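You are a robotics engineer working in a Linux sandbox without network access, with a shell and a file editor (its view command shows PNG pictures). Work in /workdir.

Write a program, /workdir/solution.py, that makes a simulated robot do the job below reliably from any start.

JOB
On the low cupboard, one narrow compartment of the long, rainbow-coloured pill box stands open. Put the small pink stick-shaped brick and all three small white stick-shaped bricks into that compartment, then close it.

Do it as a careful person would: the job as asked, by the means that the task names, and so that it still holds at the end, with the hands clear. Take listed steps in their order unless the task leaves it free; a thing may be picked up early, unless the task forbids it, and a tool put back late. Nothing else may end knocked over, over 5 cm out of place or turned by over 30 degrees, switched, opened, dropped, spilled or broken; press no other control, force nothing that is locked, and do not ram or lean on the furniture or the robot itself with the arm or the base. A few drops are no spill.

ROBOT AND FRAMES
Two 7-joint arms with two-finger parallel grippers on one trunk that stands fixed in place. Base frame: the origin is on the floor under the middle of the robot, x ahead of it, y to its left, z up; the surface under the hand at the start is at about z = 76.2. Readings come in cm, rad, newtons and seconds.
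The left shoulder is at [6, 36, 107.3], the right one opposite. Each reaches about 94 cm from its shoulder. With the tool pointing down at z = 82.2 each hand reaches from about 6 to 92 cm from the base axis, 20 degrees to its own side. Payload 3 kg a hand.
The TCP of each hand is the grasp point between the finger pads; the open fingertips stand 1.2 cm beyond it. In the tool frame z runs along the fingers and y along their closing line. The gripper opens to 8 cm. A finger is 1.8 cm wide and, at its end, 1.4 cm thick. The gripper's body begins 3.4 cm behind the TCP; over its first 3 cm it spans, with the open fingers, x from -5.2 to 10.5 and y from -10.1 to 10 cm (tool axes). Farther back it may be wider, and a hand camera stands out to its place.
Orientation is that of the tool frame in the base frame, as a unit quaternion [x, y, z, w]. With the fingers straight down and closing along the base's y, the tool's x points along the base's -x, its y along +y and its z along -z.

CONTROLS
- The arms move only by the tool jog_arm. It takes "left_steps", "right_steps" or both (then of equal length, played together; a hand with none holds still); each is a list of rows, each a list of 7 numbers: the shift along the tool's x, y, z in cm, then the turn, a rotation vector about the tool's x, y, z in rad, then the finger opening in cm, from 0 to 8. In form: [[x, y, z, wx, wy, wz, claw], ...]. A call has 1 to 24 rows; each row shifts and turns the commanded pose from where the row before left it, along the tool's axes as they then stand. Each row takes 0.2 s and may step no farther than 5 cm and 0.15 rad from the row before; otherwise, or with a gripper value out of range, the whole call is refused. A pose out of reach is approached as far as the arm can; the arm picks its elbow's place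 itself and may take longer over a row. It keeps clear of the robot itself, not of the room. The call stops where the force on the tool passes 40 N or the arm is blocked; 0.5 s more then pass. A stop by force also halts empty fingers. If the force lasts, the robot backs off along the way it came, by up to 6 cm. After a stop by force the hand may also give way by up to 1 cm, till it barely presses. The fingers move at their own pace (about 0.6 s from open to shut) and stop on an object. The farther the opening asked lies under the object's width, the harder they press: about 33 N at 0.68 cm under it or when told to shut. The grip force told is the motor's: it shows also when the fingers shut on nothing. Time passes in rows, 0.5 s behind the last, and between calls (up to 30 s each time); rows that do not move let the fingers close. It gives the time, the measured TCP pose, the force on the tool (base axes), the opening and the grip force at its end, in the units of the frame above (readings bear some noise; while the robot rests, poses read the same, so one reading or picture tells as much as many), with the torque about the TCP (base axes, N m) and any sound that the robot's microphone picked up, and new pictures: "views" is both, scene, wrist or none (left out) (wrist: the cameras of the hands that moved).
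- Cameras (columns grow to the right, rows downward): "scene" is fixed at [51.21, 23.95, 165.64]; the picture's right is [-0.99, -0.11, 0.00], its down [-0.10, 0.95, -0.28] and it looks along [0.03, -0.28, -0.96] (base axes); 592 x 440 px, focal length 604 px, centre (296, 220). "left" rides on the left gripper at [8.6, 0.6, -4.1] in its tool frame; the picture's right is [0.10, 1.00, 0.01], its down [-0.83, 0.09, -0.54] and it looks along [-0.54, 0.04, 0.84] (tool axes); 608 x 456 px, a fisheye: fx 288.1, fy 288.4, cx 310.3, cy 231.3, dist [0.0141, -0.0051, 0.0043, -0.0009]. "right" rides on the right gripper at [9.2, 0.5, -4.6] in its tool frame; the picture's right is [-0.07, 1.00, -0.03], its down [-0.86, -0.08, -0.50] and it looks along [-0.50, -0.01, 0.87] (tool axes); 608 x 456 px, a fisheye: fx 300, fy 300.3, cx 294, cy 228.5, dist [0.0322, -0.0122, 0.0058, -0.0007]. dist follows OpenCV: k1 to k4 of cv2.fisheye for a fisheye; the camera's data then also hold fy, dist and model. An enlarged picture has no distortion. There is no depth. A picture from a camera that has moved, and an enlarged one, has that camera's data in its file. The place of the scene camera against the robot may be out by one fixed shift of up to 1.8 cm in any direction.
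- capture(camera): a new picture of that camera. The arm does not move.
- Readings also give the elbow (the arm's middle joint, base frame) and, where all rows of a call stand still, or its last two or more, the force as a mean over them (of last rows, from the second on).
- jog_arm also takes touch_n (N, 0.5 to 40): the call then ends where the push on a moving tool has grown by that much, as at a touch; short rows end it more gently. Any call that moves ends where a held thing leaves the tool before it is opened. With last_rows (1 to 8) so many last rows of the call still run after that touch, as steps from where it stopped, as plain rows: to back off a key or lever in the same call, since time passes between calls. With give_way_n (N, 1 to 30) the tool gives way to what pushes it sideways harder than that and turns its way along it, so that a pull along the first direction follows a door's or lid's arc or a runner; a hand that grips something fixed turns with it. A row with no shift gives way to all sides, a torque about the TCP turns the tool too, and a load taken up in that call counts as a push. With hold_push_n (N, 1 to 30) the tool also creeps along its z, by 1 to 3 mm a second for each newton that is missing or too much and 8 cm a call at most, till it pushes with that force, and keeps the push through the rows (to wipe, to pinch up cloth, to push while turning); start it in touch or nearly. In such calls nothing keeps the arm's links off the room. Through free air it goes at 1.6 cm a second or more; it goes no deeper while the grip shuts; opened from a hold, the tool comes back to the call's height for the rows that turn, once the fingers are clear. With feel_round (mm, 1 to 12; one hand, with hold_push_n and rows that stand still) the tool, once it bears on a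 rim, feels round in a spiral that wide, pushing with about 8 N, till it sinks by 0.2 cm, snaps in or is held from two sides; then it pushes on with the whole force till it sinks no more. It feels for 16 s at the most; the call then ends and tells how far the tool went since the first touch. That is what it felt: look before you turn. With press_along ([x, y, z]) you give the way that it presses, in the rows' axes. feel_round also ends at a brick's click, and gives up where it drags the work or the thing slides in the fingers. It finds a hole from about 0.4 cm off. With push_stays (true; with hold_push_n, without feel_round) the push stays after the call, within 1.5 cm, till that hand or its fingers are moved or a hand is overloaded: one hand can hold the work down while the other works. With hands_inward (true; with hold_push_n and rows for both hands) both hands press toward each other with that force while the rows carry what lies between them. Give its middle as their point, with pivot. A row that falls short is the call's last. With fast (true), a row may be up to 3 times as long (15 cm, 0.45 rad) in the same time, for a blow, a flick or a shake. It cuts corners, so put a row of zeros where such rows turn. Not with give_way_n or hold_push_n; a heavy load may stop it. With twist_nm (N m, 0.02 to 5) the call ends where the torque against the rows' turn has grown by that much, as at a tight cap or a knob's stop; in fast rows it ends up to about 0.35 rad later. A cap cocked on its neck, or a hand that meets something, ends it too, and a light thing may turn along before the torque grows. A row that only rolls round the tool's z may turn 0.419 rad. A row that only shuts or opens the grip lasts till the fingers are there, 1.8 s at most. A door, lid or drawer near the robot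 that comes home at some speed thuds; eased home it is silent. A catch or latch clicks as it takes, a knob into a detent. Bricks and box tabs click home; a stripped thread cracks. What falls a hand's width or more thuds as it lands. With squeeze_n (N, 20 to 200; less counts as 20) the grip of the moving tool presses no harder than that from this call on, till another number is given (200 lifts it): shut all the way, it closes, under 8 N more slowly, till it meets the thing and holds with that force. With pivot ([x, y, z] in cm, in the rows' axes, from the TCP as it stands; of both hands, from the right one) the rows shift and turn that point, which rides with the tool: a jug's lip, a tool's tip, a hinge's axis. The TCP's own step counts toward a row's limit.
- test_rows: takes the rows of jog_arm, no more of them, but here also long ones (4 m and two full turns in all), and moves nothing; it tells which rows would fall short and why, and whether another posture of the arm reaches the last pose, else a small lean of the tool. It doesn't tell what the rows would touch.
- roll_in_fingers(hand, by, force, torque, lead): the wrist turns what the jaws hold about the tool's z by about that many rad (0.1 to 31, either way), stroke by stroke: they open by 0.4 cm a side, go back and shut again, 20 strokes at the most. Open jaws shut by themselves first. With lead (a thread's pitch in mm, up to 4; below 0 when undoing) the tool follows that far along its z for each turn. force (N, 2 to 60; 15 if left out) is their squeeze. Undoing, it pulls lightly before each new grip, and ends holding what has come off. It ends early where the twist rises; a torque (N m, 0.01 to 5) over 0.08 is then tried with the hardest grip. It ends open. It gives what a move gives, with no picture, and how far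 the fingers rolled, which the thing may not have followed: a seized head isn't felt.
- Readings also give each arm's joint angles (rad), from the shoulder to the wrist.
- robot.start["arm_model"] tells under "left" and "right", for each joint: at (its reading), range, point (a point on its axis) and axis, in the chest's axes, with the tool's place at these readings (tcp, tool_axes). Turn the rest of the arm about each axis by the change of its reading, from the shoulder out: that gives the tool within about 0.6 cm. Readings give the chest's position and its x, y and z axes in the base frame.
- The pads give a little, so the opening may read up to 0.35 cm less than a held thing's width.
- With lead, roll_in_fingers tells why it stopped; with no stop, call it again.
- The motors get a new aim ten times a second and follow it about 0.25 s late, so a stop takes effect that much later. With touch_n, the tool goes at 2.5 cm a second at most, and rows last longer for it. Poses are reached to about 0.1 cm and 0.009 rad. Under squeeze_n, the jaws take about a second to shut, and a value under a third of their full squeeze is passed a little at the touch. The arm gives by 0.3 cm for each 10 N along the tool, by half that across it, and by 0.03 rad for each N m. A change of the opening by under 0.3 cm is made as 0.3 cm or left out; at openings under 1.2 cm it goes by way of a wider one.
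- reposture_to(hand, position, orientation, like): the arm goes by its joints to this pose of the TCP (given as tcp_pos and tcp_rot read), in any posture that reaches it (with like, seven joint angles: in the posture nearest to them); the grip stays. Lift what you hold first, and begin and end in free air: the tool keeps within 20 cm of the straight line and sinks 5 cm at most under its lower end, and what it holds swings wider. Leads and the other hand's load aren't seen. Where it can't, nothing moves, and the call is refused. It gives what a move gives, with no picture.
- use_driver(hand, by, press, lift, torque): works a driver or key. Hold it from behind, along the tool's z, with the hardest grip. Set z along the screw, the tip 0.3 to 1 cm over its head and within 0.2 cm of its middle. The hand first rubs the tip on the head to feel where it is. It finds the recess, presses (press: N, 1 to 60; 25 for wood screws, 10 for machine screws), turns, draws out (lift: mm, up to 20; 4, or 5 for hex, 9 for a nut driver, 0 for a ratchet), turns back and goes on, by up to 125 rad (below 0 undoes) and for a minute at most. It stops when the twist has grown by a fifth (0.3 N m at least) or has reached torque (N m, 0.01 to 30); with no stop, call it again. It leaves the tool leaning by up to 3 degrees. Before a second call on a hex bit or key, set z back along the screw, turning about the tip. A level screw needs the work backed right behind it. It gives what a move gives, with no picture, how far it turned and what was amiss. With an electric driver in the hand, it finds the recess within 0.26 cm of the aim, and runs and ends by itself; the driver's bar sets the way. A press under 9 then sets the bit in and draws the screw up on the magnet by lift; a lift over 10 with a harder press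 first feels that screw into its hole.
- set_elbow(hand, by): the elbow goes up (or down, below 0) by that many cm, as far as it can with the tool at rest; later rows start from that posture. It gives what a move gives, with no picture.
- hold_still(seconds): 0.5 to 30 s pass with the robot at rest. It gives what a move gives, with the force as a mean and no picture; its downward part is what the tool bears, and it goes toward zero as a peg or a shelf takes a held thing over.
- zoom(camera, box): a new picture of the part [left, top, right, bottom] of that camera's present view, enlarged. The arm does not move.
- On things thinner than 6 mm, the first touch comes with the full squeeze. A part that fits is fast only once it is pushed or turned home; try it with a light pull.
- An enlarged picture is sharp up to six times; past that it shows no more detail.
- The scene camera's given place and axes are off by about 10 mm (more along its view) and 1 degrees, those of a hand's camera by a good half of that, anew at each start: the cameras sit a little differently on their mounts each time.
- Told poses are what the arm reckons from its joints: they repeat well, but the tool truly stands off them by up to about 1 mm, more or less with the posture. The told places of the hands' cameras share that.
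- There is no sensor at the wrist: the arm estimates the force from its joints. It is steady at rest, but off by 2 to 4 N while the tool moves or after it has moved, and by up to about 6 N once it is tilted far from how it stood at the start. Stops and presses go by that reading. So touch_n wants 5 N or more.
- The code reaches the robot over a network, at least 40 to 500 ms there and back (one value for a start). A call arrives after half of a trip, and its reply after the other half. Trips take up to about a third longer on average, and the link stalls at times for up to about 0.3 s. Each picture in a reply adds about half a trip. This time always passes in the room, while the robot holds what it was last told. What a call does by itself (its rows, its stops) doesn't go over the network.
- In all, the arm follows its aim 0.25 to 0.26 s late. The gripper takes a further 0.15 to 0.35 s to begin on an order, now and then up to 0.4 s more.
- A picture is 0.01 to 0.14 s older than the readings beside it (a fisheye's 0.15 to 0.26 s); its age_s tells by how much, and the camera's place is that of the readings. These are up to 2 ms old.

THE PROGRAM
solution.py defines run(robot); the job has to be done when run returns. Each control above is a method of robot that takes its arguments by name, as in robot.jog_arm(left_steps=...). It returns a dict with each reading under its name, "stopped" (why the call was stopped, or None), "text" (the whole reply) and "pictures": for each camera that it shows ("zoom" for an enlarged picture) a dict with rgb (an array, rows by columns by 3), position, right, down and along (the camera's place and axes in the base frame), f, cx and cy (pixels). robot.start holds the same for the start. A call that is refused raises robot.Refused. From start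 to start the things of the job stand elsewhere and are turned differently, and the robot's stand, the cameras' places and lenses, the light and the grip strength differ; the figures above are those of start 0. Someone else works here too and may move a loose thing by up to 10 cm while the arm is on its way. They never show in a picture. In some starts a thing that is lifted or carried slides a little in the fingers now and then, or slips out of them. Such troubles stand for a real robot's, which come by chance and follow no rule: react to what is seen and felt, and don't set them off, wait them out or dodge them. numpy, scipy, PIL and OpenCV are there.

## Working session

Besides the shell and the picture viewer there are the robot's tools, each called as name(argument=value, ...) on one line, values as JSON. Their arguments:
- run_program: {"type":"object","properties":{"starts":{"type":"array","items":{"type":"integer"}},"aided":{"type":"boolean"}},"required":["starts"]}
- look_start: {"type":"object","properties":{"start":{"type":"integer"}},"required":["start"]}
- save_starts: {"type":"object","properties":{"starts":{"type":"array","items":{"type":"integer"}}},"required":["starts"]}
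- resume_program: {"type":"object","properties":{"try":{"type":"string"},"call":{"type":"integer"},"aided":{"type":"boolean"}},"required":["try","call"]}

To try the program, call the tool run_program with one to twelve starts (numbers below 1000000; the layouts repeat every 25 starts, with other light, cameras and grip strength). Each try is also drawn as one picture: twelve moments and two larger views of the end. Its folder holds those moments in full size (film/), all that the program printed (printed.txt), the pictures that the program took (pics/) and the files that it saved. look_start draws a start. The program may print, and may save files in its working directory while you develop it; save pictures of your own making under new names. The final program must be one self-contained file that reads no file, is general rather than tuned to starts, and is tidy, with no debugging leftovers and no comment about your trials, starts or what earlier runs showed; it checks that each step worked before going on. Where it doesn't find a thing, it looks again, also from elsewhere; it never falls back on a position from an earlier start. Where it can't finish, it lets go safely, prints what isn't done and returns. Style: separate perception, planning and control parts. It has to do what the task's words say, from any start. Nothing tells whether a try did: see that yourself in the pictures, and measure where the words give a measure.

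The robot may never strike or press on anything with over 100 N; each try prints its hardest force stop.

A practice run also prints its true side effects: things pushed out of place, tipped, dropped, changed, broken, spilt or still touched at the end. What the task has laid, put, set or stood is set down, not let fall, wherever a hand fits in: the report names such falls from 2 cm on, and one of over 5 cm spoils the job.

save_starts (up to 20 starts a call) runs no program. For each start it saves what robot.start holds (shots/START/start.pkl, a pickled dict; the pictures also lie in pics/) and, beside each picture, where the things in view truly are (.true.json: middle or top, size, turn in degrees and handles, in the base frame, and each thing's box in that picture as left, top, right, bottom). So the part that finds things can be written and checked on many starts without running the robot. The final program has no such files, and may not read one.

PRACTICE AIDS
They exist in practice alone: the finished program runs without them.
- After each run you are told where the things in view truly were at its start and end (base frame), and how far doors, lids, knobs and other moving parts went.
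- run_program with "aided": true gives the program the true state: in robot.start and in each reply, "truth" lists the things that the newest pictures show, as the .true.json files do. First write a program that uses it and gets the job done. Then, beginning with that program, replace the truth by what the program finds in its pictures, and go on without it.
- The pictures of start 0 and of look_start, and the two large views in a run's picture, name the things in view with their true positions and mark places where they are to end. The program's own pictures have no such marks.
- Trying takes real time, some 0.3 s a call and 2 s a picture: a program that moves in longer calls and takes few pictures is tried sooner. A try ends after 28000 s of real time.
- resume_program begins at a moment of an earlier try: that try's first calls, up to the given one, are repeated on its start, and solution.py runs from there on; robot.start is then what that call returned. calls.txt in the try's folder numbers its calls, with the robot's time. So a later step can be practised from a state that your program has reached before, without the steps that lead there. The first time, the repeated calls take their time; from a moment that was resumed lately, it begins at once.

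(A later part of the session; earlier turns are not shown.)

```bash
cd /workdir && ls -la . src dev tmp runs && wc -l src/*.py && cat src/00_head.py src/01_pose.py src/10_view.py src/11_edges.py
```

```text
.:
total 44
drwxr-xr-x  9 agent agent 4096 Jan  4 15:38 .
drwxr-xr-x 22 root  root  4096 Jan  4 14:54 ..
drwxr-xr-x  2 agent agent 4096 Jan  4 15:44 dev
drwxr-xr-x  2 agent agent 4096 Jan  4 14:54 pics
drwxr-xr-x  8 agent agent 4096 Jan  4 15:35 runs
drwxr-xr-x 22 agent agent 4096 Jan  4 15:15 shots
-rw-r--r--  1 agent agent 4689 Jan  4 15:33 solution.py
drwxr-xr-x  2 agent agent 4096 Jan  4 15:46 src
drwxr-xr-x  3 agent agent 4096 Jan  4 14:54 start0
drwxr-xr-x  2 agent agent 4096 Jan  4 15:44 tmp

dev:
total 44
drwxr-xr-x 2 agent agent 4096 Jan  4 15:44 .
drwxr-xr-x 9 agent agent 4096 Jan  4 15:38 ..
-rw-r--r-- 1 agent agent 3011 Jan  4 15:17 base.py
-rw-r--r-- 1 agent agent  984 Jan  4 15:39 fing.py
-rw-r--r-- 1 agent agent 2086 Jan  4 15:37 iktest.py
-rw-r--r-- 1 agent agent 1326 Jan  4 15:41 lib.py
-rw-r--r-- 1 agent agent  718 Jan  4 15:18 mont.py
-rw-r--r-- 1 agent agent 1002 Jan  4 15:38 ortho0.py
-rw-r--r-- 1 agent agent 1343 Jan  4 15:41 t.py
-rw-r--r-- 1 agent agent  894 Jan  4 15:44 t2.py
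-rw-r--r-- 1 agent agent 1107 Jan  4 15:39 t_cal.py

runs:
total 32
drwxr-xr-x 8 agent agent 4096 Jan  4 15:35 .
drwxr-xr-x 9 agent agent 4096 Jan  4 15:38 ..
drwxr-xr-x 4 agent agent 4096 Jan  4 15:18 002_start0
drwxr-xr-x 4 agent agent 4096 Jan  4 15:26 003_start14
drwxr-xr-x 4 agent agent 4096 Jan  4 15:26 003_start5
drwxr-xr-x 4 agent agent 4096 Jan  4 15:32 004_start19
drwxr-xr-x 4 agent agent 4096 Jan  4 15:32 004_start5
drwxr-xr-x 4 agent agent 4096 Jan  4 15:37 005_start7

src:
total 80
drwxr-xr-x 2 agent agent  4096 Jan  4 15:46 .
drwxr-xr-x 9 agent agent  4096 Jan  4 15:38 ..
-rw-r--r-- 1 agent agent  2754 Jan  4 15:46 00_head.py
-rw-r--r-- 1 agent agent  1280 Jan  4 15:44 01_pose.py
-rw-r--r-- 1 agent agent  3675 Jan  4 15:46 10_view.py
-rw-r--r-- 1 agent agent  4530 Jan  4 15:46 11_edges.py
-rw-r--r-- 1 agent agent  9749 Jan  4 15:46 12_things.py
-rw-r--r-- 1 agent agent  3853 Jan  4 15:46 13_bricks.py
-rw-r--r-- 1 agent agent  5150 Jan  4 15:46 20_arm.py
-rw-r--r-- 1 agent agent  3567 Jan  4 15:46 21_scene.py
-rw-r--r-- 1 agent agent 14010 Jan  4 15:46 22_plan.py
-rw-r--r-- 1 agent agent  7914 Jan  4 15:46 30_arms.py

tmp:
total 13328
drwxr-xr-x 2 agent agent    4096 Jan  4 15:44 .
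drwxr-xr-x 9 agent agent    4096 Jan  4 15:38 ..
-rw-r--r-- 1 agent agent 2815581 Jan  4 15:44 a.png
-rw-r--r-- 1 agent agent 2349291 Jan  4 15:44 b.png
-rw-r--r-- 1 agent agent    3493 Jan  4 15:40 cal.pkl
-rw-r--r-- 1 agent agent 2511355 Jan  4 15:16 m0.png
-rw-r--r-- 1 agent agent 2532532 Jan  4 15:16 m12.png
-rw-r--r-- 1 agent agent  888038 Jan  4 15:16 m18.png
-rw-r--r-- 1 agent agent 2512883 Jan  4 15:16 m6.png
-rw-r--r-- 1 agent agent     565 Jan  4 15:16 mont.py
-rw-r--r-- 1 agent agent     849 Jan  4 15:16 tab.py
-rw-r--r-- 1 agent agent     801 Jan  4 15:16 tab2.py
   80 src/00_head.py
   40 src/01_pose.py
   79 src/10_view.py
   89 src/11_edges.py
  201 src/12_things.py
   74 src/13_bricks.py
   95 src/20_arm.py
   81 src/21_scene.py
  253 src/22_plan.py
  159 src/30_arms.py
 1151 total
"""Puts the pink and the three white stick bricks into the pill box's open compartment and shuts it.

Perception calibrates each hand camera on its own finger pads and finds the cupboard top, the jar,
the pill box and the bricks. Planning picks grips and paths that keep the whole arm clear of the
wall, the jar and the open lid. Control carries them out and checks each step by sight and touch.

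Lengths are in cm and angles in rad, in the base frame unless a name or comment says otherwise.
"""

import copy
import itertools
from dataclasses import dataclass, field, replace

import cv2
import numpy as np
from scipy.optimize import least_squares
from scipy.spatial.transform import Rotation

HANDS = ("left", "right")
UP = np.array([0.0, 0.0, 1.0])
FISHEYE_LIMIT = 1.12            # widest angle from a hand camera's axis that shows anything

# The job
WANTED = {"pink": 1, "white": 3}
NOMINAL_TOP = 76.2              # first guess at the height of the cupboard top; it is then measured
TOP_SIZE = (42.0, 90.0)         # depth and length of the cupboard top
BRICK_LENGTH, BRICK_WIDTH, BRICK_HEIGHT = 2.8, 0.7, 0.6
WALL_GAP = 0.5                  # between the top's rear edge and the wall
JAR_RADIUS, JAR_HEIGHT = 5.0, 18.0

# The pill box in its own frame: origin on the cupboard under its middle, x from the red lid to
# the purple one, y toward the hinges.
LID_HUES = (2, 24, 52, 130, 203, 245, 295)
PITCH = 2.61
LID_HALF_WIDTH, TAB_FRONT, LID_BACK = 1.22, -2.46, 2.1
RIM_HEIGHT, LID_TOP = 2.2, 2.5
HINGE = np.array([0.0, 2.1, 2.38])
LID_LENGTH, LID_WIDE_OPEN = 4.55, np.radians(125)

# The fingers in the tool frame
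FINGERTIP, FINGER_HALF_WIDTH, TIP_ROUNDING = 1.23, 0.875, 0.2
FULL_GAP, RELEASE_GAP = 8.0, 1.3
SQUEEZE = 25                    # N


# ======================================================================================
# Geometry
# ======================================================================================

def wrap(angle, period=2 * np.pi):
    return (angle + period / 2) % period - period / 2


def heading(yaw):
    return np.array([np.cos(yaw), np.sin(yaw), 0.0])


def rotation(vector):
    return Rotation.from_rotvec(vector).as_matrix()


def rotation_vector(matrix):
    return Rotation.from_matrix(matrix).as_rotvec()


def turned(yaw):
    cos, sin = np.cos(yaw), np.sin(yaw)
    return np.array([[cos, -sin, 0.0], [sin, cos, 0.0], [0.0, 0.0, 1.0]])


def at_height(xy, height):
    xy = np.asarray(xy, float)[..., :2]
    return np.concatenate([xy, np.broadcast_to(height, xy.shape[:-1])[..., None]], axis=-1)


def lattice(*ranges):
    """All combinations of the given values, one to a row."""
    return np.stack(np.meshgrid(*ranges, indexing="ij"), axis=-1).reshape(-1, len(ranges)).astype(float)


def tool_axes(yaw, lean):
    """The tool's axes, as columns, for one or many headings of its x and leans about its y."""
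    cos, sin, flat, rise = np.cos(yaw), np.sin(yaw), np.cos(lean), np.sin(lean)
    axes = np.array([[cos * flat, sin, cos * rise], [sin * flat, -cos, sin * rise], [rise, 0 * rise, -flat]])
    return np.moveaxis(axes, (0, 1), (-2, -1))


@dataclass(frozen=True)
class Pose:
    """A tool pose: the TCP, the heading of the tool's x, and a lean about the closing line.

    A positive lean raises the hand camera. The yaw is not wrapped, so it tells how far the wrist
    is wound.
    """
    position: np.ndarray
    yaw: float
    lean: float = 0.0

    @classmethod
    def of(cls, values):
        return cls(np.array(values[:3], float), float(values[3]), float(values[4]))

    @property
    def values(self):
        return np.array([*self.position, self.yaw, self.lean])

    @property
    def axes(self):
        return tool_axes(self.yaw, self.lean)

    def to_base(self, points):
        return self.position + np.asarray(points, float) @ self.axes.T

    def to_local(self, points):
        return (np.asarray(points, float) - self.position) @ self.axes

    def moved(self, shift):
        return replace(self, position=self.position + shift)


# ======================================================================================
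# Perception: cameras
# ======================================================================================

class View:
    """A picture together with the camera that took it."""

    def __init__(self, picture, position=None, axes=None):
        self.rgb = np.asarray(picture["rgb"], np.float32)
        self.position = np.array(picture["position"] if position is None else position, float)
        told = [picture["right"], picture["down"], picture["along"]]
        self.axes = np.array(told if axes is None else axes, float)
        self.focal = np.array([picture["f"], picture.get("fy", picture["f"])])
        self.centre = np.array([picture["cx"], picture["cy"]]) - 0.5
        self.dist = picture["dist"] if picture.get("model") == "fisheye" else None
        self.size = np.array(self.rgb.shape[1::-1])
        self.usable = np.ones(self.rgb.shape[:2], np.uint8)

    def project(self, points):
        """Pixels of base-frame points; those behind the camera land far outside."""
        local = (np.asarray(points, float) - self.position) @ self.axes.T
        if self.dist is None:
            gain = 1.0 / np.maximum(local[..., 2], 1e-3)
        else:
            radius = np.maximum(np.hypot(local[..., 0], local[..., 1]), 1e-9)
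            angle = np.arctan2(radius, local[..., 2])
            bend = 1 + sum(k * angle ** (2 * i + 2) for i, k in enumerate(self.dist))
            gain = np.where(angle < FISHEYE_LIMIT, angle * bend, 50.0) / radius
        return np.clip(self.centre + self.focal * local[..., :2] * gain[..., None], -2e4, 2e4)

    def pixels_per_cm(self, point):
        return self.focal[0] / max((point - self.position) @ self.axes[2], 1.0)

    def blurred(self, by, point):
        """The view with its grain smoothed away over so many cm at a point."""
        smooth = copy.copy(self)
        smooth.rgb = cv2.GaussianBlur(self.rgb, (0, 0), max(by * self.pixels_per_cm(point), 0.8))
        return smooth

    def sees(self, points):
        return read(self.usable, self.project(points), cv2.INTER_NEAREST) > 0

    def hide(self, corners):
        """Marks the part of the picture that a convex body covers as not usable."""
        pixels = self.project(corners)
        pixels = pixels[np.abs(pixels).max(axis=1) < 5000]
        if len(pixels) > 2:
            cv2.fillConvexPoly(self.usable, cv2.convexHull(pixels.astype(np.int32)), 0)


def read(image, pixels, interpolation=cv2.INTER_LINEAR):
    """Values of an image at an array of pixels; zero outside it."""
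    pixels = np.asarray(pixels, np.float32)
    count = pixels.size // 2
    table = np.resize(pixels, (count // 256 + 1, 256, 2))
    values = cv2.remap(image, table, None, interpolation).reshape(-1, *image.shape[2:])
    return values[:count].reshape(pixels.shape[:-1] + image.shape[2:])


class Grid:
    """A level raster in the base frame: its columns run along x and its rows along y."""

    def __init__(self, low, high, step):
        self.low, self.step = np.array(low[:2], float), step
        x, y = np.meshgrid(np.arange(low[0], high[0], step), np.arange(low[1], high[1], step))
        self.xy = np.dstack([x, y])

    def cells(self, xy):
        return (np.asarray(xy)[..., :2] - self.low) / self.step

    def place(self, cells):
        return self.low + np.asarray(cells) * self.step

    def picture(self, view, height):
        """A view redrawn as seen from straight above, and where it holds anything."""
        pixels = view.project(at_height(self.xy, height))
        return read(view.rgb, pixels), read(view.usable, pixels, cv2.INTER_NEAREST) > 0


def edge_probes(edges, count):
    """Points along picture edges (start, end, a point inside) and their outward normals."""
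    start, end, inside = np.moveaxis(edges, -2, 0)
    normal = (end - start)[..., ::-1] * [1, -1]
    normal /= np.maximum(np.linalg.norm(normal, axis=-1, keepdims=True), 1e-9)
    normal *= np.sign(np.sum(normal * (start - inside), axis=-1, keepdims=True))
    share = np.linspace(0, 1, count)[:, None]
    return start[..., None, :] * (1 - share) + end[..., None, :] * share, normal[..., None, :]


def fit_edges(model, images, guess, spread, reaches, least_drop, count=10):
    """Fits a model's edges to the places where images fall off from bright inside to dark outside.

    model(params) gives the edges in pixels, and images holds one image for each edge. The params
    are tied to the guess by their spread. Gives the params and the share of probes that fit.
    """
    params = guess = np.array(guess, float)
    agreeing = 0.0
    for reach in reaches:
        points, normals = edge_probes(model(params), count)
        offsets = np.linspace(-1.4, 1.4, 57) * reach
        pixels = points[:, :, None] + normals[:, :, None] * offsets[:, None]
        profile = np.array([read(image, row) for image, row in zip(images, pixels)])
        windows = np.lib.stride_tricks.sliding_window_view(profile, 17, axis=2)
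        kernel = np.sin(np.linspace(0, 2 * np.pi, 19))[1:-1]
        drop = windows @ kernel / kernel[:8].sum()
        found = points + normals * offsets[8:-8][drop.argmax(axis=2)][..., None]
        sizes = np.array([image.shape[1::-1] for image in images])[:, None, None]
        inside = np.all((pixels >= 0) & (pixels <= sizes - 1), axis=(2, 3))
        weight = inside * np.clip(drop.max(axis=2) / least_drop - 0.5, 0, 1)

        def misses(trial):
            return np.sum((edge_probes(model(trial), count)[0] - found) * normals, axis=2) * 4 / reach

        def residuals(trial):
            miss = misses(trial)
            softened = np.sign(miss) * np.sqrt(np.log1p(miss ** 2))
            return np.concatenate([(softened * weight).ravel(), (trial - guess) / spread])

        params = least_squares(residuals, params, x_scale=spread, max_nfev=15).x
        agreeing = np.sum((np.abs(misses(params)) < 2) * weight) / max(inside.sum(), inside.size / 2)
    return params, agreeing


# ======================================================================================
# Perception: where a hand camera truly sits
# ======================================================================================

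def pad_edges(side, gap):
    """The edges of a black finger pad that its hand camera sees, in the tool frame."""
    x, top, tip, pad, link = FINGER_HALF_WIDTH, -0.56, 0.99, 0.937, 0.862
    edges = np.array([
        [[x, 0.15, tip], [x, 0.8, tip], [x, 0.5, 0.5]],
        [[x, pad, -0.45], [x, pad, 0.8], [x, 0.5, 0.2]],
        [[0.7, link, top], [-0.7, link, top], [0.0, 0.5, top]],
        [[-x, 0.1, top], [-x, 0.75, top], [0.0, 0.4, top]],
        [[-x, 0.0, -0.5], [-x, 0.0, -0.15], [0.0, 0.0, -0.3]]])
    return (edges + [0, gap / 2, 0]) * [1, side, 1]


def remounted(view, correction):
    """The view with its camera shifted and turned along and about its own axes."""
    moved = copy.copy(view)
    moved.position = view.position + correction[:3] @ view.axes
    moved.axes = rotation(correction[3:]).T @ view.axes
    return moved


def fit_mounting(views, edges):
    """The correction of a hand camera that puts the pads where its close-ups of them show them."""
    darkness = [-np.log(view.rgb.mean(axis=2) + 8) + 6 for view in views]
    span = np.arange(-2.0, 2.01, 0.16)
    shifts = lattice(span, span, span[::2])
    contrast = 0.0
    for view, image, edge in zip(views, darkness, edges):
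        points, normals = edge_probes(view.project(edge - (shifts @ view.axes)[:, None, None]), 4)
        blurred = cv2.GaussianBlur(image, (0, 0), 3)
        step = normals * view.focal[0] * 0.016
        inner, outer = read(blurred, points - step), read(blurred, points + step)
        contrast += np.where(outer > 0, np.clip(inner - outer, -0.6, 0.6), 0).sum(axis=(1, 2))

    def model(correction):
        return np.concatenate([remounted(v, correction).project(e) for v, e in zip(views, edges)])

    guess = np.concatenate([shifts[contrast.argmax()], np.zeros(3)])
    images = [image for image, edge in zip(darkness, edges) for _ in edge]
    return fit_edges(model, images, guess, [1, 1, 1, 0.004, 0.004, 0.004], (18, 10, 6, 5), 0.25)
```

```bash
cd /workdir && cat src/12_things.py src/13_bricks.py
```

```text
# ======================================================================================
# Perception: colours
# ======================================================================================

def chroma(rgb):
    """Colour apart from brightness: the logarithms of red over green and of blue over green."""
    level = np.log(np.asarray(rgb, np.float32) + 3)
    return level[..., ::2] - level[..., 1:2]


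def ramp(value, low, high):
    return np.clip((value - low) / (high - low), 0, 1).astype(np.float32)


def lid_likeness(rgb):
    """For each lid, how much each pixel has that lid's colour."""
    hue, saturation, value = np.moveaxis(cv2.cvtColor(rgb / 255, cv2.COLOR_RGB2HSV), -1, 0)
    maps = []
    for lid_hue in LID_HUES:
        warm = lid_hue < 90
        vivid = ramp(saturation, 0.6, 0.8) if warm else ramp(saturation, 0.25, 0.5)
        near = np.exp(-0.5 * (wrap(hue - lid_hue, 360) / (11 if warm else 19)) ** 2)
        maps.append((vivid * near * ramp(value, 0.06, 0.12)).astype(np.float32))
    return maps


def likeness(rgb, colour, tolerance):
    """1 where a pixel has the given colour at any brightness, falling to 0 at the tolerance."""
    def shares(values):
        return (values + 2) / (values + 2).sum(axis=-1, keepdims=True)
    return ramp(np.linalg.norm(shares(rgb) - shares(colour), axis=-1), tolerance, 0.2 * tolerance)


def wood_chroma(rgb):
    """The commonest wood-like colour among some pixels."""
    rgb = rgb.reshape(-1, 3)
    rgb = rgb[::len(rgb) // 5000 + 1]
    values = chroma(rgb[(rgb.max(axis=1) > 25) & (rgb.max(axis=1) < 254)])
    values = values[(np.abs(values - [0.35, -0.5]) < [0.33, 0.4]).all(axis=1)]
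    if len(values) < 10:
        return np.array([0.35, -0.5])
    seeds = values[::len(values) // 100 + 1]
    near = np.linalg.norm(values - seeds[:, None], axis=2) < 0.1
    return np.median(values[near[near.sum(axis=1).argmax()]], axis=0)


def wood_around(view, centre, radius):
    offsets = np.linspace(-radius, radius, 50)
    points = centre + lattice(offsets, offsets, [0])
    return wood_chroma(read(view.rgb, view.project(points))[view.sees(points)])


def woodness(tint):
    """How much a colour, given relative to the cupboard's, is the cupboard's."""
    paler, other = tint @ [-0.5, 0.87], tint @ [0.87, 0.5]
    return np.exp(-0.5 * ((paler / 0.13) ** 2 + (other / 0.07) ** 2)).astype(np.float32)


# ======================================================================================
# Perception: the pill box, the cupboard top and the jar
# ======================================================================================

@dataclass(frozen=True)
class Frame:
    """A level frame on the cupboard top."""
    origin: np.ndarray
    yaw: float
    scale: float = 1.0

    def to_base(self, points):
        return self.origin + self.scale * np.asarray(points, float) @ turned(self.yaw).T

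    def to_local(self, points):
        return (np.asarray(points, float) - self.origin) @ turned(self.yaw) / self.scale


def lid_x(index):
    return (index - len(LID_HUES) // 2) * PITCH


def spot_box(view, height):
    """The best match for the row of coloured lids in a wide picture, and how good it is (0 to 1)."""
    grid = Grid((10, -100), (115, 100), 0.4)
    rgb, seen = grid.picture(view, height + LID_TOP)
    maps = [cv2.GaussianBlur(np.sqrt(found) * seen, (0, 0), 1.2) for found in lid_likeness(rgb)]
    cool = sum(np.sqrt(cv2.blur(found, (25, 25)) + 1e-6) for found in maps[3:])
    near = np.array(np.unravel_index(cool.argmax(), cool.shape))[::-1]
    centres = near + lattice(np.arange(-28, 29), np.arange(-28, 29))
    best = (-1.0, None)
    for yaw in np.radians(np.arange(0, 360, 4)):
        scores = sum(read(found, centres + (turned(yaw) @ [lid_x(i), y, 0])[:2] / grid.step)
                     for i, found in enumerate(maps) for y in (-1.4, 1.4)) / (2 * len(maps) - 2)
        if scores.max() > best[0]:
            best = scores.max(), Frame(at_height(grid.place(centres[scores.argmax()]), height), yaw)
    return best[1], best[0]


def lid_pixels(view, box, index, front=-1.85, back=1.85):
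    points = box.to_base(lattice(lid_x(index) + np.linspace(-0.9, 0.9, 12),
                                 np.linspace(front, back, 16), [LID_TOP]))
    return read(view.rgb, view.project(points))[view.sees(points)]


def lid_cover(view, box, index):
    """How much of the front of a compartment shows its lid's colour; None if it is out of sight."""
    pixels = lid_pixels(view, box, index, back=-1.0)
    return None if len(pixels) < 60 else float(np.mean(lid_likeness(pixels[None])[index] > 0.15))


def prism_edges(sides, middle, low, high, eye):
    """The outline that an upright prism shows to an eye: a side's foot if it is seen, else its top."""
    edges = []
    for start, end in np.asarray(sides, float):
        outward = (end - start)[::-1] * [1, -1]
        outward *= np.sign(outward @ (start - middle))
        height = low if outward @ (eye[:2] - start) > 0 else high
        edges.append(at_height([start, end, middle], height))
    return np.array(edges)


def fit_box(view, guess, height_known, reach=1.2):
    """Fits the outlines of the shut lids in a close-up. Gives the box and how well it fits."""
    smooth = cv2.GaussianBlur(view.rgb, (0, 0), 1.0)
    eye = guess.to_local(view.position)
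    edges, images = [], []
    for index in range(len(LID_HUES)):
        pixels = lid_pixels(view, guess, index)
        own = pixels[lid_likeness(pixels[None])[index][0] > 0.15] if len(pixels) else []
        if len(own) < 60 or (lid_cover(view, guess, index) or 0) < 0.3:
            continue
        x, half = lid_x(index), LID_HALF_WIDTH
        ends = [[(x - 0.9, LID_BACK), (x + 0.9, LID_BACK)], [(x - 0.5, TAB_FRONT), (x + 0.5, TAB_FRONT)]]
        flanks = [[(x + side, -1.7), (x + side, 1.7)] for side in (-half, half)]
        edges += [*prism_edges(ends, (x, 0), RIM_HEIGHT + 0.05, LID_TOP, eye),
                  *prism_edges(flanks, (x, 0), LID_TOP - 0.1, LID_TOP, eye)]
        images += [likeness(smooth, np.median(own, axis=0), 0.2)] * 4
    if len(edges) < 12:
        return guess, 0.0

    def box(params):
        return Frame(params[:3], *params[3:])

    pixels_per_cm = view.pixels_per_cm(guess.to_base([0, 0, LID_TOP]))
    spread = [3, 3, 0.002, 0.3, 0.02] if height_known else [3, 3, 1, 0.3, 0.0002]
    reaches = np.maximum(np.array([reach, 0.6 * reach, 0.4, 0.25, 0.15, 0.15]) * pixels_per_cm, 3.5)
    params, quality = fit_edges(lambda p: view.project(box(p).to_base(edges)), images,
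                                [*guess.origin, guess.yaw, guess.scale], spread, reaches, 0.25, 6)
    return box(params), quality


def find_top(views, box):
    """The cupboard top's frame, with x toward the wall, from the outline of the wood around the box."""
    grid = Grid(box.origin - 90, box.origin + 90, 0.5)
    wood, weight = 0.0, 1e-3
    for view in views:
        rgb, seen = grid.picture(view, box.origin[2])
        tint = chroma(cv2.GaussianBlur(rgb, (0, 0), 0.7)) - wood_around(view, box.origin, 15)
        wood, weight = wood + (ramp(woodness(tint), 0.05, 0.4) - 0.5) * seen, weight + seen
    wood = (wood / np.maximum(weight, 1)).astype(np.float32)
    depth, length = (int(size / grid.step) for size in TOP_SIZE)
    across, along = np.arange(-50, 50, grid.step), np.arange(-85, 85, grid.step)
    local = lattice(across, along, [0]).reshape(len(across), len(along), 3)
    best = (-np.inf, None)
    for yaw in np.radians(np.arange(-70, 70.1, 1.0)):
        sums = cv2.integral(read(wood, grid.cells(Frame(box.origin, yaw).to_base(local))))
        rows, columns = len(across) - depth - 12, len(along) - length - 12

        def total(first_row, last_row, first_column, last_column):
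            def corner(row, column):
                return sums[6 + row:6 + row + rows, 6 + column:6 + column + columns]
            return (corner(last_row, last_column) - corner(first_row, last_column)
                    - corner(last_row, first_column) + corner(first_row, first_column))

        score = (0.1 * total(0, depth, 0, length)
                 + 2 * (total(depth - 4, depth, 0, length) - total(depth, depth + 4, 0, length))
                 + total(0, depth, 0, 6) - total(0, depth, -6, 0)
                 + total(0, depth, length - 6, length) - total(0, depth, length, length + 6))
        row, column = np.unravel_index(score.argmax(), score.shape)
        if score[row, column] > best[0]:
            middle = local[row + 6 + depth // 2, column + 6 + length // 2] - [0.25, 0.25, 0]
            best = score[row, column], Frame(Frame(box.origin, yaw).to_base(middle), yaw)
    return best[1]


def find_jar(views, top):
    """The foot of the tall glass jar, found by its round yellow lid, and how clearly it shows."""
    grid = Grid(top.origin - 65, top.origin + 65, 0.4)
    distance = np.linalg.norm(lattice(range(-18, 19), range(-18, 19)), axis=1).reshape(37, 37) * grid.step
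    disc, ring = distance < JAR_RADIUS - 0.2, np.abs(distance - JAR_RADIUS - 1.1) < 0.8
    kernel = (disc / disc.sum() - ring / ring.sum()).astype(np.float32)
    score = 0.0
    for view in views:
        rgb, seen = grid.picture(view, top.origin[2] + JAR_HEIGHT - 0.8)
        tint = chroma(cv2.GaussianBlur(rgb, (0, 0), 1.0)) - wood_around(view, top.origin, 18)
        yellower = ramp(tint @ [-0.7, -0.7], 0.06, 0.2) * (tint[..., 1] < -0.1) * (tint[..., 1] > -1.0)
        score = score + np.maximum(cv2.filter2D(yellower * seen, -1, kernel), 0)
    score *= (np.abs(top.to_local(at_height(grid.xy, 0))[..., :2]) < np.array(TOP_SIZE) / 2).all(axis=2)
    cell = np.unravel_index(score.argmax(), score.shape)
    return at_height(grid.xy[cell], top.origin[2]), float(score[cell])


# ======================================================================================
# Perception: bricks
# ======================================================================================

@dataclass(frozen=True, eq=False)
class Brick:
    colour: str
    frame: Frame            # origin under its middle, x along its length
    score: float = 1.0


def brick_likeness(rgb, wood):
    """For each wanted colour, how much each pixel has it; and how much it is bare wood."""
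    tint = chroma(rgb) - wood
    redder, bluer = tint[..., 0], tint[..., 1]
    white = ramp(tint @ [-0.5, 0.87], 0.08, 0.26) * ramp(redder, 0.1, 0.0) * ramp(redder, -0.75, -0.6)
    pink = ramp(redder, 0.1, 0.35) * ramp(bluer - 0.45 * redder, -0.02, 0.12)
    return {"white": white, "pink": pink}, ramp(woodness(tint), 0.05, 0.4)


def zone(low, high, yaw, step):
    """A kernel that averages over a turned rectangle."""
    span = np.arange(-32, 33) * step
    local = lattice(span, span)[:, ::-1] @ turned(yaw)[:2, :2]
    inside = ramp(np.minimum(local - low, high - local).min(axis=1), -step / 2, step / 2)
    return inside.reshape(65, 65) / inside.sum()


def spot_bricks(view, centre, radius, wood):
    """Stick-shaped patches of a wanted colour that lie on wood near a place."""
    grid = Grid(centre - radius - 2.5, centre + radius + 2.5, 0.1)
    rgb, seen = grid.picture(view.blurred(0.04, centre), centre[2] + BRICK_HEIGHT / 2)
    colours, bare = brick_likeness(rgb, wood)
    bricks = []
    for colour, likeness_map in colours.items():
        yaws, scores = np.radians(np.arange(0, 180, 10)), []
        for yaw in yaws:
            def mean(low, high):
                return cv2.filter2D(likeness_map, -1, zone(np.array(low), np.array(high), yaw, grid.step))
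            body = np.minimum(mean((-1.25, -0.25), (0, 0.25)), mean((0, -0.25), (1.25, 0.25)))
            around = np.sort([mean((1.9, -0.3), (2.5, 0.3)), mean((-2.5, -0.3), (-1.9, 0.3)),
                              mean((-1.2, 0.85), (1.2, 1.2)), mean((-1.2, -1.2), (1.2, -0.85))], axis=0)
            scores.append(body - 0.3 * around[3] - 0.8 * around[2])
        score, best_yaw = np.max(scores, axis=0), yaws[np.argmax(scores, axis=0)]
        score *= cv2.erode(seen.astype(np.uint8), np.ones((5, 5), np.uint8))
        score *= (np.abs(grid.xy - centre[:2]) < radius).all(axis=2)
        while score.max() > 0.45:
            cell = np.unravel_index(score.argmax(), score.shape)
            frame = Frame(at_height(grid.xy[cell], centre[2]), best_yaw[cell])
            beyond = (np.abs(frame.to_local(at_height(grid.xy, 0))[..., :2]) - [1.4, 0.35]).max(axis=2)
            rim = (beyond > 0.4) & (beyond < 0.9) & seen
            if rim.any() and bare[rim].mean() > 0.4:
                bricks.append(Brick(colour, frame, float(score[cell])))
            score[beyond < 0.45] = 0
    return bricks


def fit_brick(view, brick, wood):
    """Fits a lying brick's outline in a close-up. Its score becomes how well the outline fits."""
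    image = brick_likeness(view.blurred(0.025, brick.frame.origin).rgb, wood)[0][brick.colour]
    x, y, foot = BRICK_LENGTH / 2, BRICK_WIDTH / 2, brick.frame.origin[2]
    sides = ([[(-x + 0.15, s * y), (x - 0.15, s * y)] for s in (-1, 1)]
             + [[(s * x, -y + 0.1), (s * x, y - 0.1)] for s in (-1, 1)])
    edges = prism_edges(sides, (0, 0), 0.0, 0.47, brick.frame.to_local(view.position))

    def frame(params):
        return Frame(at_height(params[:2], foot), params[2])

    reaches = np.maximum(np.array([0.45, 0.3, 0.22]) * view.pixels_per_cm(brick.frame.origin), 3.5)
    params, quality = fit_edges(lambda p: view.project(frame(p).to_base(edges)), [image] * 4,
                                [*brick.frame.origin[:2], brick.frame.yaw], [1, 1, 0.5], reaches, 0.3)
    return Brick(brick.colour, frame(params), quality)
```

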